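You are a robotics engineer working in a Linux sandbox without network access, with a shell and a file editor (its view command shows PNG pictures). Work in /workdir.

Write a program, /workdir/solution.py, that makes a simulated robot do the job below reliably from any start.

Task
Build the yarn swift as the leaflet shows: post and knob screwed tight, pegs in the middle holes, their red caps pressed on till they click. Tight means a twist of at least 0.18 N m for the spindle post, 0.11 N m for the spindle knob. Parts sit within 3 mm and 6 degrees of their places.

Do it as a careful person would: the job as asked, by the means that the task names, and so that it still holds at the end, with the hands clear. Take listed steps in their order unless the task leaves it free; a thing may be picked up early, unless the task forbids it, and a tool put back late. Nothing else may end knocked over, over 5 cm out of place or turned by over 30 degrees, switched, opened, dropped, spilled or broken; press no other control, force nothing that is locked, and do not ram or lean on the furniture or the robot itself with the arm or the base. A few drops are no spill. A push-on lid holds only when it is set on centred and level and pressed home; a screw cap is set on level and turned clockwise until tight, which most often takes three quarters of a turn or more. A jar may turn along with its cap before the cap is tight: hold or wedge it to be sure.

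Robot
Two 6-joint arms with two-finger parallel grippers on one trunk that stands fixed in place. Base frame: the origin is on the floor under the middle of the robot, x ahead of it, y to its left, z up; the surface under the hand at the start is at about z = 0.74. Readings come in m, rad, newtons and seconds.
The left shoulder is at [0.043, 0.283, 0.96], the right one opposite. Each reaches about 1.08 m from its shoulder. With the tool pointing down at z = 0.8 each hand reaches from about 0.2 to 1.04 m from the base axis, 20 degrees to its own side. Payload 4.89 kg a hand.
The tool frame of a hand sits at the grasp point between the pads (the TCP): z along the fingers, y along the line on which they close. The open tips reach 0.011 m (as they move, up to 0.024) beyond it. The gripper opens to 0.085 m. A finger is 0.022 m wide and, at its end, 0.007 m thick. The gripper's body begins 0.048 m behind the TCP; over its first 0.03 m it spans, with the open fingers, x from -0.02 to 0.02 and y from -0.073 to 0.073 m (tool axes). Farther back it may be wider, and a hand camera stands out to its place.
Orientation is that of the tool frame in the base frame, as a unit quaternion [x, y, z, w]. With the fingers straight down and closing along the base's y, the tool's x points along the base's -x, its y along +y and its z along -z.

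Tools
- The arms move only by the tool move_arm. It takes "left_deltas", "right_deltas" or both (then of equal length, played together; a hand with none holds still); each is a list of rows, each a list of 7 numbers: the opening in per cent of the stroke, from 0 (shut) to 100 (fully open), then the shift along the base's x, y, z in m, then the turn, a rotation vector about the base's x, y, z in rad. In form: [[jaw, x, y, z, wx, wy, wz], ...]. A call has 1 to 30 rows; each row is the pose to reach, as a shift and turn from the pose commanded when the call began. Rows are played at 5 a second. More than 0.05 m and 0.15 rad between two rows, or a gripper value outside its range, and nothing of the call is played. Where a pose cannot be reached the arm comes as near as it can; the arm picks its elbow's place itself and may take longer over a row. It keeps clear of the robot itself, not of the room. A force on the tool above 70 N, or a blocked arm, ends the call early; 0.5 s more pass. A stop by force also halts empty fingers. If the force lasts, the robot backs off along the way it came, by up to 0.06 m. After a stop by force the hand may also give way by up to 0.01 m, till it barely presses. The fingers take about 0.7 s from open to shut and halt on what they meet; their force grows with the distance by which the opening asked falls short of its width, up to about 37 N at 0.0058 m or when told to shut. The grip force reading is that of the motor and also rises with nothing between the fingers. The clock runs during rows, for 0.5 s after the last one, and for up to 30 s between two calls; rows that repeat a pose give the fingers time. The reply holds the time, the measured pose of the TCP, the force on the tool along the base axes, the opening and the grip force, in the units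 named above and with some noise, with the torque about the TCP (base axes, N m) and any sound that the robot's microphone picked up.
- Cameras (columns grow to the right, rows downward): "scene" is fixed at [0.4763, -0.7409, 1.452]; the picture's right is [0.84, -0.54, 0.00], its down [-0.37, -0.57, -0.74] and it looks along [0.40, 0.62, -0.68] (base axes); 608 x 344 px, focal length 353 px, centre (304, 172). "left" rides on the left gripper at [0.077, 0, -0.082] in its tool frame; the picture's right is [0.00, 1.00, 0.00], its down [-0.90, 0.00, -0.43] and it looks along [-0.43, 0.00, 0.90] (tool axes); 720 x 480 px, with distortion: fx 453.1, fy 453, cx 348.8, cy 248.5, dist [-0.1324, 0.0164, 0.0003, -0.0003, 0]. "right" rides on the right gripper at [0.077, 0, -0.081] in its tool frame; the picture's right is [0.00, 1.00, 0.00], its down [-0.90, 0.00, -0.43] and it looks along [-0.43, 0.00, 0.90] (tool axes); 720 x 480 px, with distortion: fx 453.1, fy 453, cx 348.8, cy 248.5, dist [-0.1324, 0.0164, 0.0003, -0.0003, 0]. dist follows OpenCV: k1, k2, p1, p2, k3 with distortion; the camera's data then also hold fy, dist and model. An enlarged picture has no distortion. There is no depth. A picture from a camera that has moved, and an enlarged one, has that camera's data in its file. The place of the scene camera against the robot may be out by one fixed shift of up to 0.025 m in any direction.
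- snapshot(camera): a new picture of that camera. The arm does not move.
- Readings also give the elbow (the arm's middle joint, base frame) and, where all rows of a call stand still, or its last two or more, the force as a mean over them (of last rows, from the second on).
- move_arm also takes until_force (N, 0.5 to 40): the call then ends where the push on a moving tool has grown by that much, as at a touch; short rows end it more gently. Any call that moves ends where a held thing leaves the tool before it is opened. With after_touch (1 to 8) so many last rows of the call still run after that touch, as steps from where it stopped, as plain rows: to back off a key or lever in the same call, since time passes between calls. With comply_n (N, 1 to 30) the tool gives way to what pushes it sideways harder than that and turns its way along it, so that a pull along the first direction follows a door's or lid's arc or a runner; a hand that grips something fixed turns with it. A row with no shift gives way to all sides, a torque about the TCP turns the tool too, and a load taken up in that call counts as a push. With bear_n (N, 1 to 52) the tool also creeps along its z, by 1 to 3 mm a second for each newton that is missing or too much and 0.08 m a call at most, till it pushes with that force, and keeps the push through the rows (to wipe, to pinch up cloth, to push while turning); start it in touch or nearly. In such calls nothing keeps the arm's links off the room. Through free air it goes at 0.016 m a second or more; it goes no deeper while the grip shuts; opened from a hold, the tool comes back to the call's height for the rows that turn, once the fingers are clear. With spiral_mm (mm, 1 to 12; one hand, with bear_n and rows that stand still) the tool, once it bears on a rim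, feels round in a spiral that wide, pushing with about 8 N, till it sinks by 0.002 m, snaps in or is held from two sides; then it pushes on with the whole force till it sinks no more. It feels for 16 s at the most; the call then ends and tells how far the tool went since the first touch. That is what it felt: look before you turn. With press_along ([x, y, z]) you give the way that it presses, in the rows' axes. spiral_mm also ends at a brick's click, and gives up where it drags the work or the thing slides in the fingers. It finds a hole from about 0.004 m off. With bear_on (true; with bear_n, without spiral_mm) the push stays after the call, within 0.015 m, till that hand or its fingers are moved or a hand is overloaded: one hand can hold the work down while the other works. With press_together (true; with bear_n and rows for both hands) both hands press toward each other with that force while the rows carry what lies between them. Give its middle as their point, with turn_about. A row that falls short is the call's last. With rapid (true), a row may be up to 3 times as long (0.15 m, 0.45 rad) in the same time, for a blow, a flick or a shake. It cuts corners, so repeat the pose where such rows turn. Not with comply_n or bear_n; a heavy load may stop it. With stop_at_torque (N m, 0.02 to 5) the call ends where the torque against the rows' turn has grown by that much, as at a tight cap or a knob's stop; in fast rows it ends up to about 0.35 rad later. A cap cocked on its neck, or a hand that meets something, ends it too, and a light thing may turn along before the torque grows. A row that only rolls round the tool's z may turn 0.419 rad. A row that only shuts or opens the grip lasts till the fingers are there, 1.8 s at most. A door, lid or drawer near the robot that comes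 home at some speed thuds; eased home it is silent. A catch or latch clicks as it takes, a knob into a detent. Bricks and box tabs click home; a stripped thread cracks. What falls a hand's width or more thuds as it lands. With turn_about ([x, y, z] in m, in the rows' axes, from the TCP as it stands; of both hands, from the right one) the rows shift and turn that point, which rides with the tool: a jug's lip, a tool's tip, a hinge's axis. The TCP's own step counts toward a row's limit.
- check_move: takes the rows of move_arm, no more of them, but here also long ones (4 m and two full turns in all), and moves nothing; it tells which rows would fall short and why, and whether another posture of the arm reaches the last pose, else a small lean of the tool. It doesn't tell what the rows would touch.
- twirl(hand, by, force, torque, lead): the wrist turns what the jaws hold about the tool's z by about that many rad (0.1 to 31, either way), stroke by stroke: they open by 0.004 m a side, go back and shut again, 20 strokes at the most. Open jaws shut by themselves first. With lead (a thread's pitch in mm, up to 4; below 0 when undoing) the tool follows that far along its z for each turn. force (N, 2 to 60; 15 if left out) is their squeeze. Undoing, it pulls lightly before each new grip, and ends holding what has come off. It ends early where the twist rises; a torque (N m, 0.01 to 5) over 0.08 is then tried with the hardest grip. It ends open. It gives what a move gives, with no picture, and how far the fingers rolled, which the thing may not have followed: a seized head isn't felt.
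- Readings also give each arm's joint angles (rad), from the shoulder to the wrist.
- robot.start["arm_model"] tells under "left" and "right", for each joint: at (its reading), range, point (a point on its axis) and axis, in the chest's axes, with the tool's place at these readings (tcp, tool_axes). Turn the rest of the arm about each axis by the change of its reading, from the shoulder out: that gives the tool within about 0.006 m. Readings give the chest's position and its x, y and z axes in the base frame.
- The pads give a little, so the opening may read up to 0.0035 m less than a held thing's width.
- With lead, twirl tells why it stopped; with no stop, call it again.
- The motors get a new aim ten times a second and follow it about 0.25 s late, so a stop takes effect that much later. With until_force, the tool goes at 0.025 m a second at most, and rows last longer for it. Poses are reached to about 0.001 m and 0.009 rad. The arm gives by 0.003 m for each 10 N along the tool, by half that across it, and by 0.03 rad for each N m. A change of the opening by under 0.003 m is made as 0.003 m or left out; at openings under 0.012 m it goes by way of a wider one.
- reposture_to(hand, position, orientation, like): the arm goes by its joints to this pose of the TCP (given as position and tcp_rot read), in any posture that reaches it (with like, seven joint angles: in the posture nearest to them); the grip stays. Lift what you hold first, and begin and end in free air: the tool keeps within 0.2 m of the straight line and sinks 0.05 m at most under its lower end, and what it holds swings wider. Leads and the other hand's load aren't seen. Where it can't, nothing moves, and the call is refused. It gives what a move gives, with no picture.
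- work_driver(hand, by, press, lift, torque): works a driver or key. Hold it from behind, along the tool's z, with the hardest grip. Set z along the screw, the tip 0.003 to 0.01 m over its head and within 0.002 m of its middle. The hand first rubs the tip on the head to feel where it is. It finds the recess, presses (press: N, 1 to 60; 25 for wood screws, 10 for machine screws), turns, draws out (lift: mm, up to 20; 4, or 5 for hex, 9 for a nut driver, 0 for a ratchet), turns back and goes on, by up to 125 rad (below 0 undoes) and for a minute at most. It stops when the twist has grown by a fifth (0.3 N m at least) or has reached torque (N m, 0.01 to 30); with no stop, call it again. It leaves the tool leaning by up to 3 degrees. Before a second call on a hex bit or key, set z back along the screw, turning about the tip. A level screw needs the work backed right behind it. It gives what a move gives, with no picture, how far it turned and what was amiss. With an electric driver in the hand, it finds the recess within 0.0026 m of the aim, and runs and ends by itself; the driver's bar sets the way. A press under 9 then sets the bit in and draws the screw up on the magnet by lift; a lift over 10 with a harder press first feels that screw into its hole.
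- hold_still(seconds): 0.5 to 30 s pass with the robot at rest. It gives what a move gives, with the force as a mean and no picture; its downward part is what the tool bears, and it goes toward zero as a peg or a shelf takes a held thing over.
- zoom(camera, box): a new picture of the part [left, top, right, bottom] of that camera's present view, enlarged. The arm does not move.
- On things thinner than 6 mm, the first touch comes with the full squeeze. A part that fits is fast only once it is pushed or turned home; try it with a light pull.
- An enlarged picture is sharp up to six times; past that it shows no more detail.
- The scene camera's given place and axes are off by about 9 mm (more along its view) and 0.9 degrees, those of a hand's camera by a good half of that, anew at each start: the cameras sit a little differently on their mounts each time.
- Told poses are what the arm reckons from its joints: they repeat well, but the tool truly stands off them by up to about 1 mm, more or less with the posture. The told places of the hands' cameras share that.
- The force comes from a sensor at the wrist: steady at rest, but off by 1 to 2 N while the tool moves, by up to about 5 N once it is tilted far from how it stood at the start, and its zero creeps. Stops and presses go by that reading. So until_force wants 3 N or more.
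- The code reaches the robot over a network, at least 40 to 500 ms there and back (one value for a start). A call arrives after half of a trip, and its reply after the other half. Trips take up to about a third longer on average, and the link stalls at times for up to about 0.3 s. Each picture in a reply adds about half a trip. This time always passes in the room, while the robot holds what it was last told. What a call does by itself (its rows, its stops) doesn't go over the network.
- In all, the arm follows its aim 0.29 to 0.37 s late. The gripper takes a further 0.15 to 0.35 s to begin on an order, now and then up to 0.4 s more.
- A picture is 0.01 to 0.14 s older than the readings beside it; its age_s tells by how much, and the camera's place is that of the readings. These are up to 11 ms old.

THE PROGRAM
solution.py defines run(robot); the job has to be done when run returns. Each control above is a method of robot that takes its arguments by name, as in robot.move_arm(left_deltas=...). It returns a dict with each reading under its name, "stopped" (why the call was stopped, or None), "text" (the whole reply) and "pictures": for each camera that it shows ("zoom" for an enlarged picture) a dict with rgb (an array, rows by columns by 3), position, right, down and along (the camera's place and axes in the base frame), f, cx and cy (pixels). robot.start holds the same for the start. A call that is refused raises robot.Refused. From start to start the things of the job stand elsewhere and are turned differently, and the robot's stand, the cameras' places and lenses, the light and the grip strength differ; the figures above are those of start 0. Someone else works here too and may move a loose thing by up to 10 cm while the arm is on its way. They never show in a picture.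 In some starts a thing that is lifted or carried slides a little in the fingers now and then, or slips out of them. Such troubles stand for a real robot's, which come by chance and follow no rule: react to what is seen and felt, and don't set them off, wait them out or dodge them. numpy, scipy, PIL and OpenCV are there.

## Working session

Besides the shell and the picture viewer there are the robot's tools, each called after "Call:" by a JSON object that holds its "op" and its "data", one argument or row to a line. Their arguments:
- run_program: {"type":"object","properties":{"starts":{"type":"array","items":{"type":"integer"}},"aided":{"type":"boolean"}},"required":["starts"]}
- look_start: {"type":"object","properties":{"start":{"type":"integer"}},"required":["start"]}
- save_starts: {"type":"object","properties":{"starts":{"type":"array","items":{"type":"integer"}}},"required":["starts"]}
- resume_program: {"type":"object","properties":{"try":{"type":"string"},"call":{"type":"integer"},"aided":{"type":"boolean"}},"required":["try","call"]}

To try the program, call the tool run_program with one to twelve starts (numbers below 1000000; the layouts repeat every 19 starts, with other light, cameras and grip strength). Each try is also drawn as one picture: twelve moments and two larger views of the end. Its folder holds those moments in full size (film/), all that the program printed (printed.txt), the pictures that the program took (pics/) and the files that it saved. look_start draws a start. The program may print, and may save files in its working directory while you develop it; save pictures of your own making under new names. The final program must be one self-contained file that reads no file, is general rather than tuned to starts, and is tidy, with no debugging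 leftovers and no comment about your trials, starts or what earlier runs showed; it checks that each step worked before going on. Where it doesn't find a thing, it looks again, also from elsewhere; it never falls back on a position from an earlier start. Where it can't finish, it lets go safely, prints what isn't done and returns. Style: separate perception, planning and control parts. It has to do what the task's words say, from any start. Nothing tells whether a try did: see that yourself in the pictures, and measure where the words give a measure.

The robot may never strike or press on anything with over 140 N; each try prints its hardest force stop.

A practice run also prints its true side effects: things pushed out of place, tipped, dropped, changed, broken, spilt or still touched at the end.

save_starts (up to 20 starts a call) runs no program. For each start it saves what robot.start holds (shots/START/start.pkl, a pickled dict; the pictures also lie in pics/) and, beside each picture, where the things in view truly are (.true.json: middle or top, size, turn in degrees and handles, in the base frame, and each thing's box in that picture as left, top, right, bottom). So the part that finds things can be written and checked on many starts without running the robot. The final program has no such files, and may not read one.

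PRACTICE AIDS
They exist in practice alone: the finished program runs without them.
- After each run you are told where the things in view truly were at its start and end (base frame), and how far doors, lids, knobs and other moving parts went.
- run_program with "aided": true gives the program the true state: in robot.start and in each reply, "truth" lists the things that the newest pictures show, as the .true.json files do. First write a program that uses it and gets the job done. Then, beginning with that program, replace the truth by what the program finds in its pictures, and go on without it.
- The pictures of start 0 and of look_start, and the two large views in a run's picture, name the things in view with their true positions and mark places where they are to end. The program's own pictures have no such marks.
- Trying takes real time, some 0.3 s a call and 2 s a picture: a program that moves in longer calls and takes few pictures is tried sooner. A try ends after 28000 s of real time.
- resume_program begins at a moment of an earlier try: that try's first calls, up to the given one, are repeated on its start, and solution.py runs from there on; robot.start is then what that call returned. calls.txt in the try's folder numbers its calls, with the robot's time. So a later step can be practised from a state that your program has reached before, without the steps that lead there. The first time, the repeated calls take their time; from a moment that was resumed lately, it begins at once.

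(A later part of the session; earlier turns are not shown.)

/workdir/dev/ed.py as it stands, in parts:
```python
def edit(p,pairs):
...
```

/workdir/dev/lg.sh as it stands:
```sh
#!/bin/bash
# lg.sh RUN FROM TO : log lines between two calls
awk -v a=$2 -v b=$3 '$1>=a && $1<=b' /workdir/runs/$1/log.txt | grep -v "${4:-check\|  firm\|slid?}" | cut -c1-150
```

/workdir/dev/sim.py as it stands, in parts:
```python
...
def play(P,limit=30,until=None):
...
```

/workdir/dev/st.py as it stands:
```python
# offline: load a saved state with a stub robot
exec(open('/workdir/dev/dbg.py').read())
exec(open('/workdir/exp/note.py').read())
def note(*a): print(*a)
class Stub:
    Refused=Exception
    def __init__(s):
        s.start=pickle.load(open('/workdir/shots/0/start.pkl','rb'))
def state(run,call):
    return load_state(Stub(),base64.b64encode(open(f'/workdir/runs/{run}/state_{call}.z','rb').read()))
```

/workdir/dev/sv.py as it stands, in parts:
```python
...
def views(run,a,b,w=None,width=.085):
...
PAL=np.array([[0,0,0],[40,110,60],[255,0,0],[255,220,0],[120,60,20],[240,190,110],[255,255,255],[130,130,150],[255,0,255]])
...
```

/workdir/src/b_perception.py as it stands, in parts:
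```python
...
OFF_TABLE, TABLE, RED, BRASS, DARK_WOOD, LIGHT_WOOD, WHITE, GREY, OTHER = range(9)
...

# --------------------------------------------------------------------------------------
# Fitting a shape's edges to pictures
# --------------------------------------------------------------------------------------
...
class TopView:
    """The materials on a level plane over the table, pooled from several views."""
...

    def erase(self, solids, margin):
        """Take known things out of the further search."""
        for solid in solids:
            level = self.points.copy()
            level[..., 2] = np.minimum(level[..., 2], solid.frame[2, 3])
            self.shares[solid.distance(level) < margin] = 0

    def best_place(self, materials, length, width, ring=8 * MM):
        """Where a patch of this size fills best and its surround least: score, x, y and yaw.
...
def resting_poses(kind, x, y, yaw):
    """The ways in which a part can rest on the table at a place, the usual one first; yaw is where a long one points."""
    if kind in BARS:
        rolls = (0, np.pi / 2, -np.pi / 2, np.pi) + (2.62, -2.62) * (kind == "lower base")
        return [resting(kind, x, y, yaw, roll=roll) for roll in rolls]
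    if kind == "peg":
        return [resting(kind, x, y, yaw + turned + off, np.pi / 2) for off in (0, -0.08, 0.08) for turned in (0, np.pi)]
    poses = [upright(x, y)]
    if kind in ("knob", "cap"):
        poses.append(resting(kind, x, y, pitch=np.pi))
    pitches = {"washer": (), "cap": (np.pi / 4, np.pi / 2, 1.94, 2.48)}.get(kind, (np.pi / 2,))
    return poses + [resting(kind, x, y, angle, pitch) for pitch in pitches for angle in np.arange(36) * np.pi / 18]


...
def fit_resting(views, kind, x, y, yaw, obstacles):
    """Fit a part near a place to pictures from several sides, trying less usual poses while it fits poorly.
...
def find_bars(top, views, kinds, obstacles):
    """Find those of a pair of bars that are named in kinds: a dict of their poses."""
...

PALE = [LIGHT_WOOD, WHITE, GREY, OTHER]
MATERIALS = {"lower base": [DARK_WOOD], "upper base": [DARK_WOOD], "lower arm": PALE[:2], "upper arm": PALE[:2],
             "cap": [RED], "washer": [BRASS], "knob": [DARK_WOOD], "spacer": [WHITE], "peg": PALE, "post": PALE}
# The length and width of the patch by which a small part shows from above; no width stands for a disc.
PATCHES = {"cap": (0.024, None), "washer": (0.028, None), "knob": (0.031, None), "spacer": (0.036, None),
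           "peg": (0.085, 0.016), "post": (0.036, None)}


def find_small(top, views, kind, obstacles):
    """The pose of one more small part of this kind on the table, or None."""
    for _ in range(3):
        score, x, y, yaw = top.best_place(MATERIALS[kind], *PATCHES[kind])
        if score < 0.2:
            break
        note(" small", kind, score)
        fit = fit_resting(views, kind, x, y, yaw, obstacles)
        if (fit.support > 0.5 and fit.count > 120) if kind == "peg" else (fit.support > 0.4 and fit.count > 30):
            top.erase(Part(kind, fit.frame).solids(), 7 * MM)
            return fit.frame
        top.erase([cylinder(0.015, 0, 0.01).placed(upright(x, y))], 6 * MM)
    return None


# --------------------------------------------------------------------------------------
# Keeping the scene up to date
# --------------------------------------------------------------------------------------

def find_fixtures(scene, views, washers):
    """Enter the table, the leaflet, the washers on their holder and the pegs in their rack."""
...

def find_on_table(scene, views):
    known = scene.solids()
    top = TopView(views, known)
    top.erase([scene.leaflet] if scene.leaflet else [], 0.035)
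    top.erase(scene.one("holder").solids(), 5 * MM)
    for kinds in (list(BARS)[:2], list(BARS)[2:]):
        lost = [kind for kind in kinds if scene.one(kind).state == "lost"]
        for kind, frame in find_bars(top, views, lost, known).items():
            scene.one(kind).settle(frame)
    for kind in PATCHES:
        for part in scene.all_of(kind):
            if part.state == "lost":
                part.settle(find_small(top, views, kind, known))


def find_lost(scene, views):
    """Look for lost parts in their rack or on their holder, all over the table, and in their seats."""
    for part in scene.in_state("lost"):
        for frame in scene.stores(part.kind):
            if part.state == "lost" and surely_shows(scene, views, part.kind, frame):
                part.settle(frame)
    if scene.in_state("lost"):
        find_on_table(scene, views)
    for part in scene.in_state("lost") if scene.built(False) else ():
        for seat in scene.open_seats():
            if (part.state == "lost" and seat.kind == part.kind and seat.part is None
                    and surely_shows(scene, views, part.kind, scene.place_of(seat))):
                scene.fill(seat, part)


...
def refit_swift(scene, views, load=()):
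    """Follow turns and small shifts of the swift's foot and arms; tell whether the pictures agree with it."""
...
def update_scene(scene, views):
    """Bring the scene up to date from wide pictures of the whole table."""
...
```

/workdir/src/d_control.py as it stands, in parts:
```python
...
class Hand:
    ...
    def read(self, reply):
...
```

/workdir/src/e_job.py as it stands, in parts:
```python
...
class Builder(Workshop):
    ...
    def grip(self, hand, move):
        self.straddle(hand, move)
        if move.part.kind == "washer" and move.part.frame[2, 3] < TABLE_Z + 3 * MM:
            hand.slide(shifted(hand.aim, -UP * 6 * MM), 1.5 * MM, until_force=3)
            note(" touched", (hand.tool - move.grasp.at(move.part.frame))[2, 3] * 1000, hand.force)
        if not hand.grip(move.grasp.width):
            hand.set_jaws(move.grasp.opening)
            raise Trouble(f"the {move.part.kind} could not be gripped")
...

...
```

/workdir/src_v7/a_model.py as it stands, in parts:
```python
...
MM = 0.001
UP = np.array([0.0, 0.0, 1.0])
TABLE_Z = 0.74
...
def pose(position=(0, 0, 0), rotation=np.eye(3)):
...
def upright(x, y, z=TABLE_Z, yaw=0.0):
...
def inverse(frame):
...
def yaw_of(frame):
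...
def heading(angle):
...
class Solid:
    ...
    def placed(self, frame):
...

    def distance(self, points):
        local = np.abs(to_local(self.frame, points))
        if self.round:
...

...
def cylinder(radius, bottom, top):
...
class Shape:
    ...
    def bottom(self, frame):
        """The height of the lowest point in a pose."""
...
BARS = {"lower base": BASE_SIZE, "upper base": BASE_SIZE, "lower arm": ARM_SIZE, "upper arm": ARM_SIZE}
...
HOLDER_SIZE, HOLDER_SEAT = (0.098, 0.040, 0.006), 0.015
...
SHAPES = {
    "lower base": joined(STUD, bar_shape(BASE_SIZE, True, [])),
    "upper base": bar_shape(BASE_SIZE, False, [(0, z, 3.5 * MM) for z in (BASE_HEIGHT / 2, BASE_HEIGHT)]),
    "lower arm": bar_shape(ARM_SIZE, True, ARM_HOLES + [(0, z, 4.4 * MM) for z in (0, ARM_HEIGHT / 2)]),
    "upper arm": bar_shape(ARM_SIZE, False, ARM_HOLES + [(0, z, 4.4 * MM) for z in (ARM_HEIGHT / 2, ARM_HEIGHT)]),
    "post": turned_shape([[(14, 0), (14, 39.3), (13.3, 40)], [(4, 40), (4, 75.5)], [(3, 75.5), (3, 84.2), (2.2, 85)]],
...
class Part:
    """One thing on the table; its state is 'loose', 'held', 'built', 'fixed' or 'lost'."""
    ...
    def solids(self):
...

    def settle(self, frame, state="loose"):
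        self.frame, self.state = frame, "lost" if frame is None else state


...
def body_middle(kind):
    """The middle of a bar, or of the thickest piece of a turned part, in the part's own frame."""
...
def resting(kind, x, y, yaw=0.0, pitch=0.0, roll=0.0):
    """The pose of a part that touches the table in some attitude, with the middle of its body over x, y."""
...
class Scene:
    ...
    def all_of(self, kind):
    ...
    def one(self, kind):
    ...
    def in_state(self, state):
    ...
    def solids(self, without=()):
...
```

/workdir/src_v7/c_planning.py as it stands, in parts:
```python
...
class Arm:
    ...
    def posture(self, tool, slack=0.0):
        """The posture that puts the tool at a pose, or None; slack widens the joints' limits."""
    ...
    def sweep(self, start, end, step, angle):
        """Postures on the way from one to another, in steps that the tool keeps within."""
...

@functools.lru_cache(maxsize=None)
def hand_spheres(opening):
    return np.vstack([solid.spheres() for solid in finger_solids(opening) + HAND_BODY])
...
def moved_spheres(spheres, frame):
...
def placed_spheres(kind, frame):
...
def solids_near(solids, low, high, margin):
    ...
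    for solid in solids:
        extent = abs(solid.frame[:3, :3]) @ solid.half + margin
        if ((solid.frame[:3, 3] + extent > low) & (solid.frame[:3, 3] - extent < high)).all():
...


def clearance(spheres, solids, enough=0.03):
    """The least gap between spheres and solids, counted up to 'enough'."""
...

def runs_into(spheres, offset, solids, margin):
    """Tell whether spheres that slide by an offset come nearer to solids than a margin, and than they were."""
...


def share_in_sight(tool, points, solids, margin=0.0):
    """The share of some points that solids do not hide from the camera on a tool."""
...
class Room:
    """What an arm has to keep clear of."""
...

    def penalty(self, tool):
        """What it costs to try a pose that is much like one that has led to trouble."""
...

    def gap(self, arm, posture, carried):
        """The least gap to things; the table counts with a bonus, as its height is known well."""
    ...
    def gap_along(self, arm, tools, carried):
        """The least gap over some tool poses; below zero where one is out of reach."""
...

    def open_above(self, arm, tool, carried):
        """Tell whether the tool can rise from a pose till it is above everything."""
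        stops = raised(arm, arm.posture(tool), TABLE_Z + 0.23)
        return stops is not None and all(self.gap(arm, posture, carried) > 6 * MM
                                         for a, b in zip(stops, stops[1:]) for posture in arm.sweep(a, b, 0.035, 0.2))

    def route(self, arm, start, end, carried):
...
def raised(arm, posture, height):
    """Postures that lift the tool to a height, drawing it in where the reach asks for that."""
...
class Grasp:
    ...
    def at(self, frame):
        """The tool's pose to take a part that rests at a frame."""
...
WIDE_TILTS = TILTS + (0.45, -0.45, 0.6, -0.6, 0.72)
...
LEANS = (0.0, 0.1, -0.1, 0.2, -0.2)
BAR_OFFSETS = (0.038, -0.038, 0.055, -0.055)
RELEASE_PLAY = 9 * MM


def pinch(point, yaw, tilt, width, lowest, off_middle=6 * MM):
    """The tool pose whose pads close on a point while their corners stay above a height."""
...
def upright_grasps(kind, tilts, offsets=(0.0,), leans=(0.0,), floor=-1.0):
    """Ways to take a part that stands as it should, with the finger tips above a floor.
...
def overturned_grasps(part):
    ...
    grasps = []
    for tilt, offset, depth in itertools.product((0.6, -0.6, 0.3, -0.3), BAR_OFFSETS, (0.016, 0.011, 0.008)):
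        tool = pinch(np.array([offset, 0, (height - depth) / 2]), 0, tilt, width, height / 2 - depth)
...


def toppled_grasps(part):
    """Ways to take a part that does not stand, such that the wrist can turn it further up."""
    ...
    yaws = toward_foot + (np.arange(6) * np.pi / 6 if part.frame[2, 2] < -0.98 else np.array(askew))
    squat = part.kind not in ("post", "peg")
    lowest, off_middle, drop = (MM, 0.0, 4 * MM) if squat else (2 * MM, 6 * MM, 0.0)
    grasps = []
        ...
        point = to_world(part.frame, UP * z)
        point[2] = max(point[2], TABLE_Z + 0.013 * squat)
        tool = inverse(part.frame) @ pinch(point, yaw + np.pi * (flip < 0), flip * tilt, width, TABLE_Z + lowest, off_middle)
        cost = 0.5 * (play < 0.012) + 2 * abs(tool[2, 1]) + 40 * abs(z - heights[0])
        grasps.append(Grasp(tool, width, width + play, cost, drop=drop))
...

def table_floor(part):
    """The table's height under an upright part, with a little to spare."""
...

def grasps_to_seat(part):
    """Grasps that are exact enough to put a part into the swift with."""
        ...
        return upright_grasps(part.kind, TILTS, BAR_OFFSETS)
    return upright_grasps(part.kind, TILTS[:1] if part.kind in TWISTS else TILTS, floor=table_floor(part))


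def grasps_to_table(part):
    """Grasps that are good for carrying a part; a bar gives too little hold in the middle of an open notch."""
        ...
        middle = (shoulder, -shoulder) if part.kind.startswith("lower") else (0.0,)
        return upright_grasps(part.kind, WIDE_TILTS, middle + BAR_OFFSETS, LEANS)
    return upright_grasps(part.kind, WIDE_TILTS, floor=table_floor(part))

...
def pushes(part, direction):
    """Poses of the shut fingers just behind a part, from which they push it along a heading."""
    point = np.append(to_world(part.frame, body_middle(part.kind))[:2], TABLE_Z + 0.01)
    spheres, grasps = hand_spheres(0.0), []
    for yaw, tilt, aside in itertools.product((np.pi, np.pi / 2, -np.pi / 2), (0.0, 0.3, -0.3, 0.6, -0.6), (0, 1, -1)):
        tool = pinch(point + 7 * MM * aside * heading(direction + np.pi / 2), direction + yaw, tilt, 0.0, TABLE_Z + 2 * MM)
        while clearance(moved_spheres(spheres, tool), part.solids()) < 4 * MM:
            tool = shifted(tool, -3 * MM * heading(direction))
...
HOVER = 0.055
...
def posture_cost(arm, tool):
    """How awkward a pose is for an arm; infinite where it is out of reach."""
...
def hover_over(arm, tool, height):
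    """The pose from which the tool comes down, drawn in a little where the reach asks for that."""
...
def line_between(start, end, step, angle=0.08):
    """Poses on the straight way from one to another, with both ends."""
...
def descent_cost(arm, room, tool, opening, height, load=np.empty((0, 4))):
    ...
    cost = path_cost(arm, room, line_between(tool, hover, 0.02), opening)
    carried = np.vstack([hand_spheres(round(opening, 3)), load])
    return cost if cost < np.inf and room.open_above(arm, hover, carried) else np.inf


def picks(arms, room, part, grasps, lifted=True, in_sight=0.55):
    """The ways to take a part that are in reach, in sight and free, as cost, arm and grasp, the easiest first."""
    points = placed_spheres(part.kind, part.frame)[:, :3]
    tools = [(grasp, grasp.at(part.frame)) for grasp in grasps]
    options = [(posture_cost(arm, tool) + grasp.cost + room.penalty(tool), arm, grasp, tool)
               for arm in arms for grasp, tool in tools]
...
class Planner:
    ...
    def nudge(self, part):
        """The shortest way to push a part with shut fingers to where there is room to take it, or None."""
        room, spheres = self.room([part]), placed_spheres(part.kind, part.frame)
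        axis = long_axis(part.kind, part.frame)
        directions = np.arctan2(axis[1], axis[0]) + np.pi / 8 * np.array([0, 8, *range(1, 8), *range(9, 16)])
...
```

```bash
cd /workdir && cp -r src src_v8 && cat > /tmp/e1.py <<'EOF'
exec(open('/workdir/dev/ed.py').read())
s=open('/workdir/src/c_planning.py').read()
i=s.index('@functools.lru_cache(maxsize=None)\ndef hand_spheres'); j=s.index('def runs_into')
block=s[i:j]
open('/workdir/src/c_planning.py','w').write(s[:i]+s[j:])
m=open('/workdir/src/a_model.py').read()
open('/workdir/src/a_model.py','w').write(m.rstrip('\n')+'\n\n\n'+block.rstrip('\n')+'\n')
edit('src/b_perception.py',[
('''    def erase(self, solids, margin):
        """Take known things out of the further search."""
        for solid in solids:
            level = self.points.copy()
            level[..., 2] = np.minimum(level[..., 2], solid.frame[2, 3])
            self.shares[solid.distance(level) < margin] = 0
''','''    def erase(self, solids, margin, materials=range(OTHER + 1)):
        """Take known things out of the further search."""
        for solid in solids:
            level = self.points.copy()
            level[..., 2] = np.minimum(level[..., 2], solid.frame[2, 3])
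            self.shares[solid.distance(level) < margin] *= ~np.isin(range(OTHER + 1), materials)
'''),
('''        return [resting(kind, x, y, yaw + turned + off, np.pi / 2) for off in (0, -0.08, 0.08) for turned in (0, np.pi)]
''','''        yaws = [yaw + off + turned for off in (0, -0.08, 0.08) for turned in (0, np.pi)]
        return [resting(kind, x, y, angle, np.pi / 2) for angle in yaws] + [resting(kind, x, y)]
'''),
(('PALE = [LIGHT_WOOD','# --------------------------------------------------------------------------------------\n# Keeping the scene'),
'''PALE = [LIGHT_WOOD, WHITE, GREY, OTHER]
MATERIALS = {"lower base": [DARK_WOOD], "upper base": [DARK_WOOD], "lower arm": PALE[:2], "upper arm": PALE[:2],
             "cap": [RED], "washer": [BRASS], "knob": [DARK_WOOD], "spacer": [WHITE], "peg": PALE, "post": PALE,
             "rack": [GREY], "holder": [GREY]}
# The length and width of the patch by which a small part shows from above; no width stands for a disc.
PATCHES = {"cap": (0.024, None), "washer": (0.028, None), "knob": (0.031, None), "spacer": (0.036, None),
           "peg": (0.085, 0.016), "post": (0.036, None)}
# The patches to look for at each height: of what lies on the table, of what lies on a bar, of a standing peg.
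SEARCH_PLANES = {0.016: PATCHES, 0.03: PATCHES, 0.06: {"peg": (0.018, None)}}


def find_small(top, views, kind, patch, obstacles):
    """The pose of one more small part of this kind, or None."""
    for _ in range(3):
        score, x, y, yaw = top.best_place(MATERIALS[kind], *patch)
        if score < 0.2:
            break
        note(" small", kind, score)
        fit = fit_resting(views, kind, x, y, yaw, obstacles)
        shown = (fit.support > 0.5 and fit.count > 120) if kind == "peg" else (fit.support > 0.4 and fit.count > 30)
        if shown and clearance(placed_spheres(kind, fit.frame), obstacles) > -6 * MM:
            top.erase(Part(kind, fit.frame).solids(), 7 * MM)
            return fit.frame
        top.erase([cylinder(0.015, 0, 0.01).placed(upright(x, y))], 6 * MM)
    return None


'''),
(('def find_on_table','def find_lost'),
'''def unknown_things(scene, views, height):
    """The top view at a height over the table, without the colours of what is known there."""
    top = TopView(views, scene.solids(), TABLE_Z + height)
    top.erase([scene.leaflet] if scene.leaflet else [], 0.035)
    for part in scene.parts:
        if part.state not in ("lost", "held"):
            top.erase(part.solids(), 5 * MM, MATERIALS[part.kind] + [GREY, OTHER])
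    return top


def find_on_table(scene, views):
    known = scene.solids()
    for height, patches in SEARCH_PLANES.items():
        if not scene.in_state("lost"):
            return
        top = unknown_things(scene, views, height)
        for kinds in (list(BARS)[:2], list(BARS)[2:]):
            lost = [kind for kind in kinds if scene.one(kind).state == "lost" and patches is PATCHES]
            for kind, frame in find_bars(top, views, lost, known).items():
                scene.one(kind).settle(frame)
        for kind, patch in patches.items():
            for part in scene.all_of(kind):
                if part.state == "lost":
                    part.settle(find_small(top, views, kind, patch, known))


'''),
('''    if scene.in_state("lost"):
        find_on_table(scene, views)
''','''    find_on_table(scene, views)
'''),
])
EOF
python3 /tmp/e1.py && cat > /tmp/t1.py <<'EOF'
exec(open('/workdir/dev/sv.py').read())
import time
for run,st,a,b,lose in (('049_start0',52,60,79,'post'),('049_start7',448,449,468,None),('049_start8',309,310,329,None)):
    w=state(run,st); 
    if lose: w.scene.one(lose).settle(None)
    vs=views(run,a,b,w); print(run,len(vs),[p.kind for p in w.scene.in_state('lost')]); t=time.time()
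    _n=note
    def note(*a):
        if 'check' not in a[0]: print(*a)
    update_scene(w.scene,vs); print('lost',[p.kind for p in w.scene.in_state('lost')],time.time()-t)
EOF
python3 /tmp/t1.py
```

```text
049_start0 8 ['post']
 small post 0.7134147882461548
  other pose post 0.20916905444126074 349 0.6938202247191011 356 [0.67 0.28 0.75] [-1.  0.  0.]
 found? post [0.67 0.28 0.75] [-1.  0.  0.] 0.6938202247191011 356
lost [] 8.846696853637695
049_start7 8 ['peg']
swift False [-0.47  0.03  0.  ] -0.006389064618320006 0.6417910447761194 871
swift True [ 0.07 -0.17  0.  ] -0.0008018239567633145 0.741906064751482 2193
  there? peg 0.11358024691358025 405 5 24
  there? peg 0.15281501340482573 373 7 30
 small peg 0.5869494676589966
  other pose peg 0.32781456953642385 302 0.34649122807017546 228 [ 0.72 -0.19  0.75] [-1.  0.  0.]
  other pose peg 0.32781456953642385 302 0.41284403669724773 327 [ 0.72 -0.19  0.77] [-0.97  0.   -0.23]
 found? peg [ 0.72 -0.19  0.75] [-1.  0.  0.] 0.32781456953642385 302
 small peg 0.5479044318199158
  other pose peg 0.40789473684210525 76 0.45054945054945056 91 [0.79 0.01 0.75] [-1.  0.  0.]
  other pose peg 0.45054945054945056 91 0.5 84 [ 0.78 -0.06  0.75] [-0.98 -0.    0.22]
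 found? peg [0.79 0.01 0.75] [-1.  0.  0.] 0.45054945054945056 91
 small peg 0.3996840715408325
  other pose peg 0.3415977961432507 363 0.3644859813084112 321 [ 0.9  -0.28  0.75] [-1.  0.  0.]
  other pose peg 0.3415977961432507 363 0.37531486146095716 397 [ 0.9  -0.27  0.76] [-0.99 -0.   -0.14]
 found? peg [ 0.91 -0.27  0.75] [-1.  0.  0.] 0.3415977961432507 363
 small peg 0.5580631494522095
  other pose peg 0.4 110 0.39316239316239315 117 [0.8  0.01 0.75] [-1. -0.  0.]
  other pose peg 0.4 110 0.5254237288135594 118 [0.8  0.   0.77] [-0.98 -0.   -0.18]
 found? peg [ 0.77 -0.06  0.75] [-1. -0.  0.] 0.4 110
 small peg 0.5524007678031921
  other pose peg 0.32781456953642385 302 0.34649122807017546 228 [ 0.72 -0.19  0.75] [-1.  0.  0.]
  other pose peg 0.32781456953642385 302 0.41284403669724773 327 [ 0.72 -0.19  0.77] [-0.97  0.   -0.23]
 found? peg [ 0.72 -0.19  0.75] [-1.  0.  0.] 0.32781456953642385 302
 small peg 0.4507250487804413
  other pose peg 0.3333333333333333 123 0.33663366336633666 101 [ 0.83 -0.1   0.75] [-1. -0.  0.]
  other pose peg 0.3333333333333333 123 0.3448275862068966 116 [ 0.83 -0.09  0.75] [-0.99  0.    0.15]
 found? peg [ 0.83 -0.1   0.75] [-1.  0.  0.] 0.3333333333333333 123
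 small peg 0.5135542154312134
  other pose peg 0.1301775147928994 507 0.7276341948310139 503 [ 0.83 -0.25  0.76] [0. 0. 1.]
 found? peg [ 0.83 -0.25  0.76] [0. 0. 1.] 0.7276341948310139 503
lost [] 32.67701029777527
049_start8 8 ['washer']
swift False [ 1.01 -0.67  0.  ] -0.0006340393443036163 0.5573333333333333 750
swift True [-0.3   0.51  0.  ] -0.048101286312904445 0.5193548387096775 2170
  there? washer 0.20069204152249134 289 0 36
  there? washer 0.33884297520661155 242 0 30
 small washer 0.728259265422821
  other pose washer 0.0 0 0.7364341085271318 129 [ 0.72 -0.08  0.76] [-0.01 -0.01  1.  ]
 found? washer [ 0.72 -0.08  0.76] [-0.01 -0.01  1.  ] 0.7364341085271318 129
lost [] 16.451000213623047
```

```bash
cd /workdir && cat > /tmp/t2.py <<'EOF'
exec(open('/workdir/dev/sv.py').read())
w=state('049_start7',448); vs=views('049_start7',449,468,w)
def note(*a): pass
refit_swift(w.scene,vs)
ims=[]
for h in (0.016,0.03,0.06):
    top=unknown_things(w.scene,vs,h)
    im=(top.shares@PAL).astype(np.uint8)[::-1,::-1][100:330,270:560]
    ims.append(cv2.resize(im,None,fx=2,fy=2,interpolation=cv2.INTER_NEAREST))
cv2.imwrite('/tmp/a.png',np.hstack(ims)[...,::-1])
EOF
python3 /tmp/t2.py; grep -h "found? peg" runs/04[789]*/log.txt | awk '{print $(NF-1),$NF}' | sort -n | awk '$1>0.45' | tr '\n' ';'
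```

```text
0.5 102;0.505 103;0.509 114;0.518 110;0.529 136;0.536 619;0.544 79;0.562 80;0.581 136;0.581 74;0.588 537;0.588 85;0.6 90;0.606 66;0.607 675;0.61 105;0.618 110;0.62 100;0.631 65;0.639 122;0.644 45;0.647 116;0.67 115;0.672 116;0.693 592;0.715 557;0.72 597;0.726 106;0.738 362;0.74 420;0.746 351;
```

View /tmp/a.png

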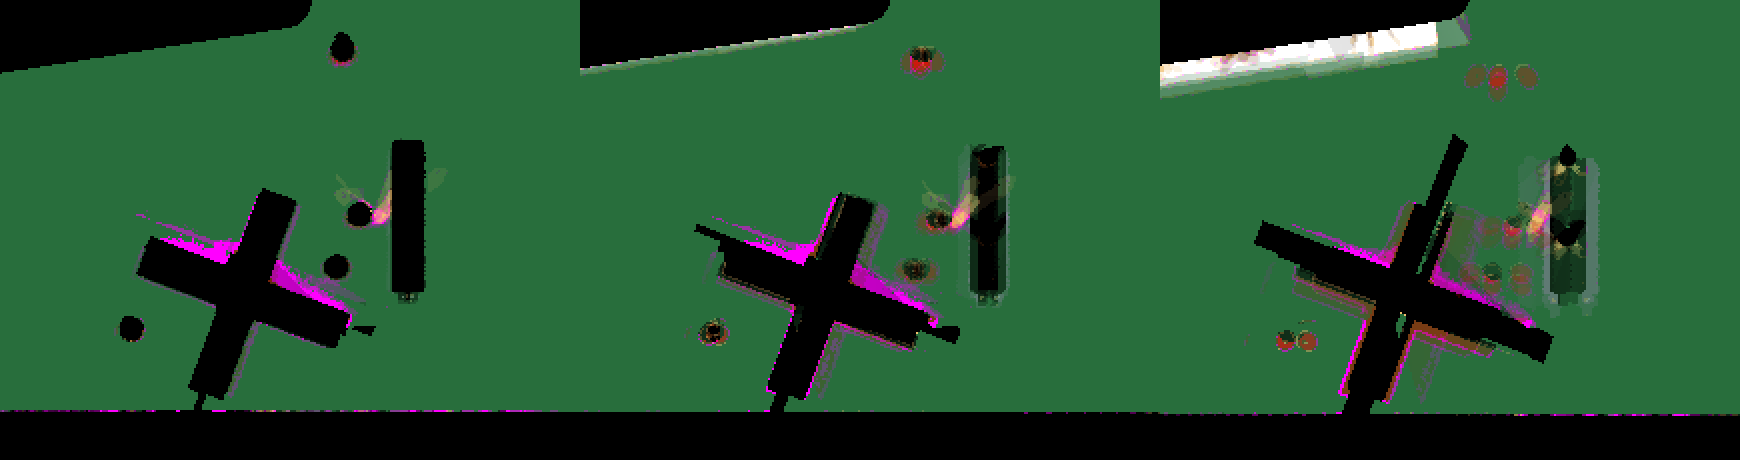

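```bash
cd /workdir && cat > /tmp/e2.py <<'EOF'
exec(open('/workdir/dev/ed.py').read())
edit('src/b_perception.py',[
('fit.support > 0.5 and fit.count > 120','fit.support > 0.5 and fit.count > 200'),
])
edit('src/a_model.py',[
('''    def settle(self, frame, state="loose"):''','''    def ground(self):
        """The height of what it rests on."""
        return max(TABLE_Z, SHAPES[self.kind].bottom(self.frame))

    def settle(self, frame, state="loose"):'''),
('''    def distance(self, points):
''','''    def extent(self):
        """Half the sizes of an upright box about it."""
        return abs(self.frame[:3, :3]) @ self.half

    def distance(self, points):
'''),
('extent = abs(solid.frame[:3, :3]) @ solid.half + margin','extent = solid.extent() + margin'),
])
edit('src/c_planning.py',[
('''        point[2] = max(point[2], TABLE_Z + 0.013 * squat)
        tool = inverse(part.frame) @ pinch(point, yaw + np.pi * (flip < 0), flip * tilt, width, TABLE_Z + lowest, off_middle)
''','''        point[2] = max(point[2], ground + 0.013 * squat)
        tool = pinch(point, yaw + np.pi * (flip < 0), flip * tilt, width, ground + lowest, off_middle)
        tool = inverse(part.frame) @ tool
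'''),
('''    squat = part.kind not in ("post", "peg")
''','''    ground, squat = part.ground(), part.kind not in ("post", "peg")
'''),
(('def table_floor','def grasps_to_seat'),'''def floor_under(part):
    """How low the finger tips may go at an upright part; only a washer on its holder has room below it."""
    return -1.0 if abs(part.frame[2, 3] - TABLE_Z - HOLDER_SEAT) < 1.5 * MM else 0.8 * MM


'''),
('TILTS, floor=table_floor(part))\n\n\ndef grasps_to_table','TILTS, floor=floor_under(part))\n\n\ndef grasps_to_table'),
('floor=table_floor(part)','floor=floor_under(part)'),
('''    def penalty(self, tool):''','''    def above(self, ground):
        """The room for taking something off a ground; the fingers may come close to what lies no higher."""
        solids = [solid.placed(pose(-UP * 6 * MM)) if solid.frame[2, 3] + solid.extent()[2] < ground + 3 * MM else solid
                  for solid in self.solids]
        return Room(solids, self.table_edge, self.failed)

    def penalty(self, tool):'''),
('''    points = placed_spheres(part.kind, part.frame)[:, :3]
    tools''','''    points = placed_spheres(part.kind, part.frame)[:, :3]
    room = room.above(part.ground()) if part.state == "loose" else room
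    tools'''),
])
edit('src/e_job.py',[
('''        if move.part.kind == "washer" and move.part.frame[2, 3] < TABLE_Z + 3 * MM:
''','''        if move.part.kind == "washer" and floor_under(move.part) > 0:
'''),
])
EOF
python3 /tmp/e2.py && grep -n "floor" src/*.py && cat > /tmp/t3.py <<'EOF'
exec(open('/workdir/dev/sim.py').read())
def note(*a): pass
def one(x):
    run,st,a,b=x
    w=state(run,st); vs=views(run,a,b,w); update_scene(w.scene,vs); t=time.time()
    print(run,[p.kind for p in w.scene.in_state('lost')],play(w.planner,6),time.time()-t,flush=True)
from multiprocessing import Pool
with Pool(2) as Q: Q.map(one,[('049_start7',448,449,468),('049_start8',309,310,329)],1)
EOF
python3 /tmp/t3.py; dev/lg.sh 049_start16 175 260 | grep -v "small\|other pose" | head -40
```

```text
src/c_planning.py:259:def upright_grasps(kind, tilts, offsets=(0.0,), leans=(0.0,), floor=-1.0):
src/c_planning.py:260:    """Ways to take a part that stands as it should, with the finger tips above a floor.
src/c_planning.py:269:                     max(lowest, floor) + 0.013 * abs(lean))
src/c_planning.py:322:def floor_under(part):
src/c_planning.py:335:    return upright_grasps(part.kind, TILTS[:1] if part.kind in TWISTS else TILTS, floor=floor_under(part))
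src/c_planning.py:346:    return upright_grasps(part.kind, WIDE_TILTS, floor=floor_under(part))
src/e_job.py:156:        if move.part.kind == "washer" and floor_under(move.part) > 0:
049_start7 [] (False, ['!!LOOP']) 28.52472996711731
049_start8 [] (False, ['cap by 0.0>0.0 8s', 'TOW(post [-0.03 -0.06]) 35s', 'TOW(post [0.02 0.06])', 'TOW(post [-0.03 -0.06]) 29s', 'TOW(post [0.03 0.06])', 'TOW(post [-0.03 -0.06]) 30s', '!!LOOP']) 109.107497215271
175  lowered [ 0.11 -0.3   0.  ] [-0.5  0.   1.4] [ 0.01 -0.05  0.02]
177 STATE 397
177 PICK cap by right 0.0 0.588 [ 0.65 -0.42  0.74] [-0.23  0.57  1.91  0.    0.    0.03]
179 inspect cap [-0.11  0.2   0.  ] 1.0 85
181  down None [ 0.45 -0.49  0.49]
182  closed 23.1 [-0.2 -0.3 -0.1]
184 in hand cap [ 0.53 -0.39 -0.   -0.    0.   -0.  ] 0.933 45
186 in hand cap [-0.18 -0.37  0.   -0.   -0.   -0.  ] 0.936 47
188  lowered [ 0.61 -0.05  0.21] [-0.6 -0.3  1.1] [ 0.05 -0.07  0.02]
190 STATE 426
190 PICK upper arm by right 0.0 0.638 [ 0.9  -0.51  0.74] [-0.26  1.08  0.89  0.    0.   -0.79]
193 inspect upper arm [1.17 0.85 0.  ] 0.627 220
193   or [0. 0. 1.] 0.636 220
195  down None [ 0.55 -0.39 -0.03]
196  closed 32.0 [-0.3  0.   0.1]
199 in hand upper arm [ 0.51 -0.37 -0.   -0.    2.97 -2.64] 0.946 112
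202 in hand upper arm [-0.53 -0.22  0.   -0.    3.35 -0.98] 0.92 112
204  lowered [ 0.57 -0.18 -0.  ] [0.4 0.2 0.8] [-0.13  0.14  0.04]
206 STATE 456
206 PICK cap by right 0.0 0.548 [ 0.78 -0.27  0.74] [0.02 0.83 1.4  0.   0.   0.02]
208 inspect cap [-0.12  0.05  0.  ] 1.0 85
210  down None [ 0.82 -0.15 -0.01]
211  closed 23.1 [-0.9 -0.1  0.5]
213 in hand cap [ 0.29 -0.26  0.    0.    0.   -0.  ] 0.977 44
215 in hand cap [-0.13 -0.15 -0.    0.   -0.   -0.  ] 0.956 45
217  lowered [ 0.33 -0.26  0.1 ] [-0.6 -0.1  0.7] [ 0.   -0.09  0.02]
219 STATE 484
219 TROUBLE there is no way to take the upper base
219 STATE 484
239 swift False [-0.2  -0.07  0.  ] -0.001 0.694 764
239 survey lost []
239 STATE 524
239 TROUBLE there is no way to take the upper base
239 STATE 524
257 swift False [ 0.1  -0.07  0.  ] 0.001 0.688 763
257 survey lost []
257 STATE 565
257 TROUBLE there is no way to take the upper base
257 STATE 565
```

```bash
cd /workdir && cat > /tmp/e3.py <<'EOF'
exec(open('/workdir/dev/ed.py').read())
edit('src/c_planning.py',[
('body_middle(part.kind))[:2], TABLE_Z + 0.01)','body_middle(part.kind))[:2], part.ground() + 0.01)'),
('''        tool = pinch(point + 7 * MM * aside * heading(direction + np.pi / 2), direction + yaw, tilt, 0.0, TABLE_Z + 2 * MM)
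''','''        tool = pinch(point + 7 * MM * aside * heading(direction + np.pi / 2), direction + yaw, tilt, 0.0, point[2] - 8 * MM)
'''),
('''        room, spheres = self.room([part]), placed_spheres(part.kind, part.frame)
        axis''','''        room, spheres = self.room([part]).above(part.ground()), placed_spheres(part.kind, part.frame)
        axis'''),
])
EOF
python3 /tmp/e3.py; cat dev/draw.py | head -30; cat > /tmp/t4.py <<'EOF'
exec(open('/workdir/dev/sim.py').read())
w=state('049_start16',239); P=w.planner; part=w.scene.one('upper base'); print(part.frame, w.scene.one('rack').frame[:3,3],yaw_of(w.scene.one('rack').frame),[p.frame[:3,3] for p in w.scene.all_of('peg')])
gs=toppled_grasps(part); print(len(gs)); room=P.room([part])
print(len(list(itertools.islice(picks(P.arms,room,part,gs),30))))
EOF
python3 /tmp/t4.py; python3 dev/at.py 049_start16:220:239 0.6
```

```text
import numpy as np,cv2
COL={'lower base':(120,40,20),'upper base':(170,90,60),'lower arm':(230,170,40),'upper arm':(240,220,130),'post':(0,120,255),'washer':(200,200,0),'spacer':(255,255,255),'knob':(60,0,60),'peg':(250,160,160),'cap':(255,0,0),'rack':(70,70,70),'holder':(70,70,70)}
def draw(parts,leaf,edge,title,S=230):
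    H,W=int(0.85*S),int(1.6*S); im=np.full((H,W,3),(120,170,120),np.uint8)
    P=lambda p:(int((0.85-p[1])*S*16),int((1.35-p[0])*S*16))
    im[int((1.35-edge)*S):]=(150,150,150)
    for y in (.42,-.42): cv2.circle(im,P((.06,y)),int(.92*S*16),(90,130,200),1,cv2.LINE_AA,4)
    def poly(s,c):
        pts=s.spheres()[:,:3]; cv2.fillConvexPoly(im,cv2.convexHull(np.array([P(p) for p in pts],np.int32)),c,cv2.LINE_AA,4)
    c=leaf.frame[:3,3]; a=leaf.frame[:3,1]*leaf.half[1]; b=c-leaf.frame[:3,0]*leaf.half[0]-leaf.frame[:3,2]*0.085
    cv2.line(im,P(b-a),P(b+a),(255,255,255),2,cv2.LINE_AA,4)
    for p in sorted(parts,key=lambda p:p.frame[2,3] if p.frame is not None else 0):
        if p.frame is not None:
            for s in p.solids(): poly(s,COL[p.kind])
    cv2.putText(im,title,(3,14),0,0.5,(0,0,0),1); im[:,0]=0; im[0]=0
    return im
[[ 0.74  0.   -0.67  0.84]
 [ 0.67  0.    0.74 -0.39]
 [ 0.   -1.   -0.    0.78]
 [ 0.    0.    0.    1.  ]] [ 0.83 -0.39  0.74] 0.0007764319260195368 [array([ 0.75, -0.39,  0.76]), array([ 0.8 , -0.39,  0.76]), array([ 0.85, -0.39,  0.76]), array([ 0.9 , -0.39,  0.76])]
96
0
[223, 225, 227, 229, 233, 235, 237, 239]
```

View /tmp/a.png

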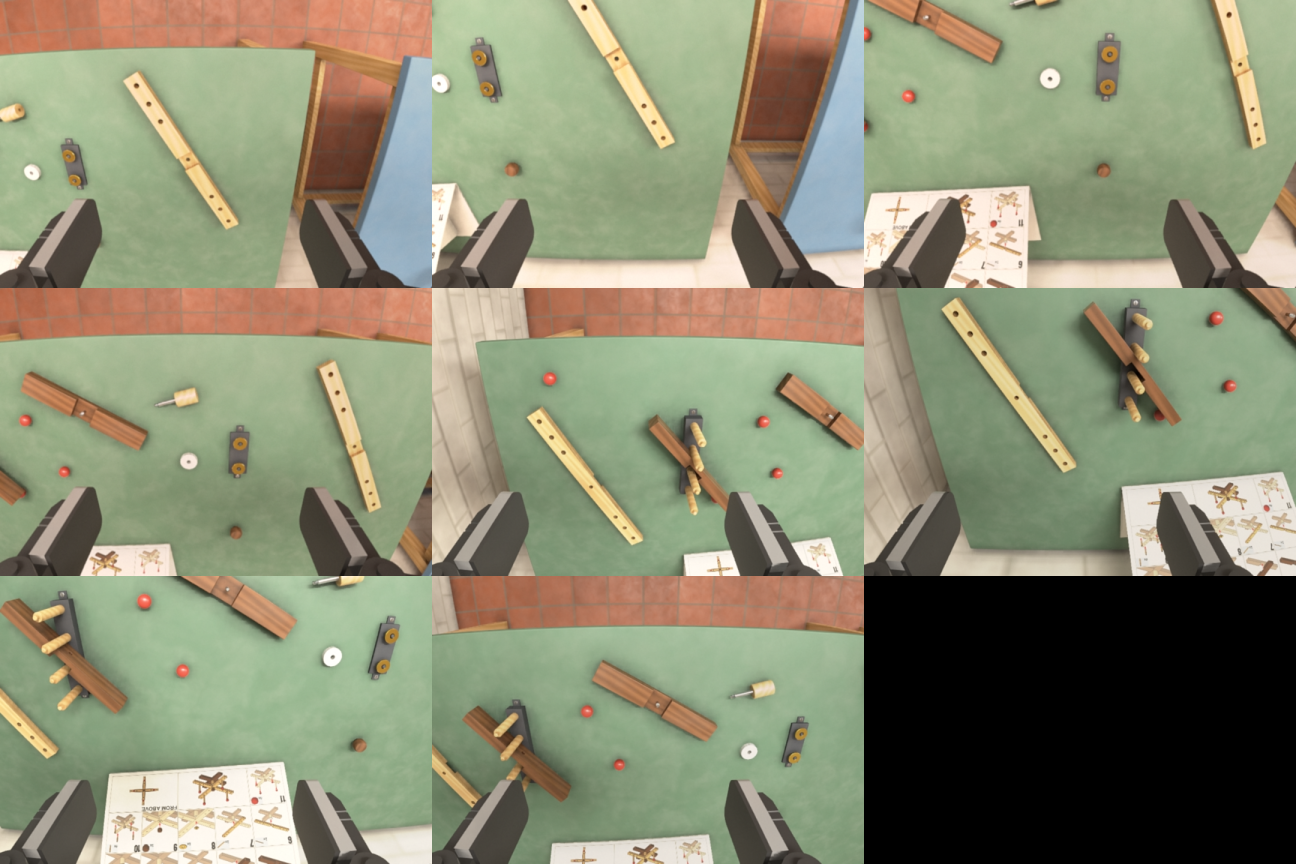

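```bash
cd /workdir && cat > /tmp/e4.py <<'EOF'
exec(open('/workdir/dev/ed.py').read())
edit('src/c_planning.py',[
('''BAR_OFFSETS = (0.038, -0.038, 0.055, -0.055)
''','''BAR_OFFSETS = (0.038, -0.038, 0.055, -0.055)
FAR_OFFSETS = BAR_OFFSETS + (0.085, -0.085)
'''),
('itertools.product((0.6, -0.6, 0.3, -0.3), BAR_OFFSETS, (0.016','itertools.product((0.6, -0.6, 0.3, -0.3), FAR_OFFSETS, (0.016'),
('''        return upright_grasps(part.kind, WIDE_TILTS, middle + BAR_OFFSETS, LEANS)
''','''        return upright_grasps(part.kind, WIDE_TILTS, middle + (FAR_OFFSETS if part.ground() > TABLE_Z + 3 * MM else BAR_OFFSETS), LEANS)
'''),
])
EOF
python3 /tmp/e4.py; python3 /tmp/t4.py | tail -2; timeout 500 python3 dev/sim.py 049_start16:239 | tail -3
```

```text
144
0
049_start16:239 False 5s !!there is no way to take the upper base
```

```bash
cd /workdir && cat > /tmp/t4.py <<'EOF'
exec(open('/workdir/dev/sim.py').read())
w=state('049_start16',239); P=w.planner; part=w.scene.one('upper base')
gs=toppled_grasps(part); room=P.room([part]).above(part.ground()); pts=placed_spheres(part.kind,part.frame)[:,:3]
for g in gs:
  for arm in P.arms[1:]:
    tool=g.at(part.frame); pc=posture_cost(arm,tool)
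    off=(tool[:3,3]+tool[:3,2]*.02-part.frame[:3,3])@part.frame[:3,0]
    if pc<9 and abs(off)>.07:
        hov=hover_over(arm,tool,HOVER); load=placed_spheres(part.kind, inverse(g.tool)); hs=hand_spheres(round(g.opening,3))
        print(round(off,3),tool[:3,2],round(pc,2),'sight',round(share_in_sight(hov,pts,room.solids),2),'gap',round(room.gap_along(arm,line_between(tool,hov,.02),hs)*1000,1),'open',room.open_above(arm,hov,np.vstack([hs,load])),room.open_above(arm,hov,hs))
EOF
python3 /tmp/t4.py
```

```text
0.091 [ 0.42  0.38 -0.82] 0.27 sight 0.99 gap -6.9 open False True
-0.091 [-0.42 -0.38 -0.83] 0.49 sight 1.0 gap -5.0 open False True
0.09 [ 0.42  0.38 -0.82] 0.27 sight 0.99 gap -5.5 open False True
-0.09 [-0.42 -0.38 -0.83] 0.49 sight 1.0 gap -4.0 open False True
0.088 [ 0.42  0.38 -0.82] 0.27 sight 0.99 gap -4.7 open False True
-0.088 [-0.42 -0.38 -0.83] 0.49 sight 1.0 gap -4.4 open False True
-0.079 [ 0.42  0.38 -0.82] 0.32 sight 0.96 gap 14.6 open False True
-0.08 [ 0.42  0.38 -0.82] 0.32 sight 0.96 gap 15.4 open False True
-0.082 [ 0.42  0.38 -0.82] 0.32 sight 0.96 gap 16.0 open False True
-0.079 [ 0.42  0.38 -0.82] 0.47 sight 0.97 gap 14.6 open False True
-0.08 [ 0.42  0.38 -0.82] 0.47 sight 0.97 gap 15.4 open False True
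-0.082 [ 0.42  0.38 -0.82] 0.47 sight 0.97 gap 16.0 open False True
-0.091 [-0.42 -0.38 -0.83] 0.23 sight 0.97 gap -5.0 open False True
0.091 [ 0.42  0.38 -0.82] 0.49 sight 1.0 gap -6.9 open False True
-0.09 [-0.42 -0.38 -0.83] 0.23 sight 0.97 gap -4.0 open False True
0.09 [ 0.42  0.38 -0.82] 0.49 sight 1.0 gap -5.5 open False True
-0.088 [-0.42 -0.38 -0.83] 0.23 sight 0.97 gap -4.4 open False True
0.088 [ 0.42  0.38 -0.82] 0.49 sight 1.0 gap -4.7 open False True
0.089 [ 0.22  0.2  -0.95] 0.19 sight 0.99 gap 0.4 open False True
-0.089 [-0.22 -0.2  -0.96] 0.41 sight 1.0 gap -5.1 open False True
0.088 [ 0.22  0.2  -0.95] 0.19 sight 0.99 gap 0.6 open False True
-0.088 [-0.22 -0.2  -0.96] 0.41 sight 1.0 gap -5.0 open False True
0.088 [ 0.22  0.2  -0.95] 0.19 sight 0.99 gap 2.1 open False True
-0.088 [-0.22 -0.2  -0.96] 0.41 sight 1.0 gap -4.9 open False True
-0.081 [ 0.22  0.2  -0.95] 0.23 sight 0.96 gap 6.6 open False True
0.081 [-0.22 -0.2  -0.96] 0.97 sight 0.98 gap 17.0 open False True
-0.082 [ 0.22  0.2  -0.95] 0.23 sight 0.96 gap 7.5 open False True
0.082 [-0.22 -0.2  -0.96] 0.99 sight 0.98 gap 17.9 open False True
-0.082 [ 0.22  0.2  -0.95] 0.23 sight 0.96 gap 8.9 open False True
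0.082 [-0.22 -0.2  -0.96] 1.01 sight 0.98 gap 18.8 open False True
0.081 [-0.22 -0.2  -0.96] 0.71 sight 1.0 gap 17.0 open False True
-0.081 [ 0.22  0.2  -0.95] 0.4 sight 0.99 gap 6.6 open False True
0.082 [-0.22 -0.2  -0.96] 0.74 sight 1.0 gap 17.9 open False True
-0.082 [ 0.22  0.2  -0.95] 0.4 sight 0.99 gap 7.5 open False True
0.082 [-0.22 -0.2  -0.96] 0.75 sight 1.0 gap 18.8 open False True
-0.082 [ 0.22  0.2  -0.95] 0.4 sight 0.99 gap 8.9 open False True
-0.089 [-0.22 -0.2  -0.96] 0.2 sight 0.97 gap -5.1 open False True
0.089 [ 0.22  0.2  -0.95] 0.41 sight 0.98 gap 0.4 open False True
-0.088 [-0.22 -0.2  -0.96] 0.2 sight 0.97 gap -5.0 open False True
0.088 [ 0.22  0.2  -0.95] 0.41 sight 0.98 gap 0.6 open False True
-0.088 [-0.22 -0.2  -0.96] 0.2 sight 0.97 gap -4.9 open False True
0.088 [ 0.22  0.2  -0.95] 0.41 sight 0.98 gap 2.1 open False True
```

```bash
cd /workdir && cat > /tmp/e5.py <<'EOF'
exec(open('/workdir/dev/ed.py').read())
edit('src/c_planning.py',[
('''    def open_above(self, arm, tool, carried):
        """Tell whether the tool can rise from a pose till it is above everything."""
        stops = raised(arm, arm.posture(tool), TABLE_Z + 0.23)
        return stops is not None and all(self.gap(arm, posture, carried) > 6 * MM
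                                         for a, b in zip(stops, stops[1:]) for posture in arm.sweep(a, b, 0.035, 0.2))
''','''    def open_above(self, arm, tool, hand, load):
        """Tell whether a hand and its load can rise from a pose till they are above everything."""
        def load_gap(frame):
            return clearance(moved_spheres(load, frame), self.solids) if len(load) else 0.03

        stops, least = raised(arm, arm.posture(tool), TABLE_Z + 0.23), min(6 * MM, load_gap(tool) - 1.5 * MM)
        return stops is not None and all(self.gap(arm, posture, hand) > 6 * MM and load_gap(arm.tool(posture)) > max(least, -3 * MM)
                                         for a, b in zip(stops, stops[1:]) for posture in arm.sweep(a, b, 0.035, 0.2))
'''),
('''    carried = np.vstack([hand_spheres(round(opening, 3)), load])
    return cost if cost < np.inf and room.open_above(arm, hover, carried) else np.inf
''','''    return cost if cost < np.inf and room.open_above(arm, hover, hand_spheres(round(opening, 3)), load) else np.inf
'''),
])
EOF
python3 /tmp/e5.py;  timeout 550 python3 dev/sim.py 049_start16:239 | tail -3
```

```text
049_start16:239 True 107s upper base hand 0.6>1.0 | post by 0.6>1.0 | cap by 0.0>0.0 | knob by 0.6>0.6
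```

```bash
cd /workdir && grep -n "TROUBLE\|PICK peg" runs/049_start3/log.txt | cut -c1-170 | tail -22; dev/lg.sh 049_start3 640 720 | grep -v "small\|other pose\|there?" | head -40
```

```text
136:281 TROUBLE the upper arm left the right hand
231:454 PICK peg seat right 0.0 0.142 [ 0.8  -0.29  0.76] [0.   0.8  1.29 0.   0.   0.  ]
250:479 PICK peg seat right 0.0 0.184 [ 0.75 -0.29  0.76] [0.   0.7  1.48 0.   0.   0.  ]
269:502 PICK peg seat right 0.0 0.353 [ 0.85 -0.29  0.76] [0.   0.91 1.07 0.   0.   0.  ]
288:526 PICK peg seat right 0.0 0.446 [ 0.9  -0.29  0.76] [0.   1.05 0.8  0.   0.   0.  ]
305:551 TROUBLE something fell
368:594 PICK peg by right 1.6 2.447 [ 0.8  -0.22  0.75] [ 0.03  0.81  1.56  0.26  0.14 -0.49]
376:610 PICK peg seat right 0.0 0.38 [ 0.85 -0.39  0.75] [-0.18  0.84  1.86  0.69  0.12 -0.14]
385:625 TROUBLE the seat of the peg is not where it was
400:650 PICK peg seat right 0.8 1.188 [ 0.85 -0.39  0.75] [-0.2   0.86  1.95  0.79  0.14 -0.14]
411:665 TROUBLE the seat of the peg is not where it was
426:690 PICK peg seat right 0.0 1.382 [ 0.85 -0.39  0.75] [-0.18  0.84  1.86  0.69  0.12 -0.14]
437:705 TROUBLE the seat of the peg is not where it was
452:730 PICK peg seat right 0.8 2.19 [ 0.85 -0.39  0.75] [-0.2   0.86  1.95  0.79  0.14 -0.14]
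463:745 TROUBLE the seat of the peg is not where it was
478:770 PICK peg seat right 0.0 2.384 [ 0.85 -0.39  0.75] [-0.18  0.84  1.86  0.69  0.12 -0.14]
487:785 TROUBLE the seat of the peg is not where it was
650 swift False [0.08 0.14 0.  ] -0.002 0.687 613
650 swift True [ 1.34 -0.22  0.  ] -0.0 0.507 2377
650 survey lost []
650 STATE 1395
650 PICK peg seat right 0.8 1.188 [ 0.85 -0.39  0.75] [-0.2   0.86  1.95  0.79  0.14 -0.14]
653 inspect peg [-0.1  -0.12  0.  ] 0.993 291
655  down None [ 0.39 -0.1   0.08]
656  closed 14.4 [2.6 1.  1.2]
659 in hand peg [ 0.53 -0.02 -0.   -0.    0.93 13.92] 0.965 170
663 in hand peg [-0.22  0.22  0.   -0.   -1.09  2.09] 0.861 180
664 swift False [0.13 0.45 0.  ] -0.001 0.921 38
664 swift True [-1.42  0.31  0.  ] 0.001 0.593 204
665 seat peg [-0.5  -0.25  0.  ] 0.0 3
665 TROUBLE the seat of the peg is not where it was
665 STATE 1424
669  lowered [ 0.15 -0.2  -0.47] [2.2 0.8 1.8] [-0.1   0.35 -0.11]
690 swift False [ 0.03 -0.14  0.  ] -0.0 0.687 616
690 swift True [ 0.97 -0.26  0.  ] 0.003 0.477 2371
690 survey lost []
690 STATE 1475
690 PICK peg seat right 0.0 1.382 [ 0.85 -0.39  0.75] [-0.18  0.84  1.86  0.69  0.12 -0.14]
693 inspect peg [ 0.11 -0.11  0.  ] 0.985 269
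695  down None [ 0.49  0.07 -0.27]
696  closed 14.4 [1.8 0.4 1.5]
699 in hand peg [-0.    0.15  0.    0.01 -1.38 16.15] 0.895 152
703 in hand peg [ 0.06 -0.09  0.    0.    1.3   1.17] 0.928 152
704 swift False [-0.22  0.32  0.  ] -0.005 0.786 42
704 swift True [-1.18  0.38  0.  ] -0.002 0.695 164
705 seat peg [-3. -3.  0.] 0.0 0
705 TROUBLE the seat of the peg is not where it was
705 STATE 1503
709  lowered [0.55 0.05 0.02] [2.4 0.9 1.6] [-0.12  0.27 -0.1 ]
```

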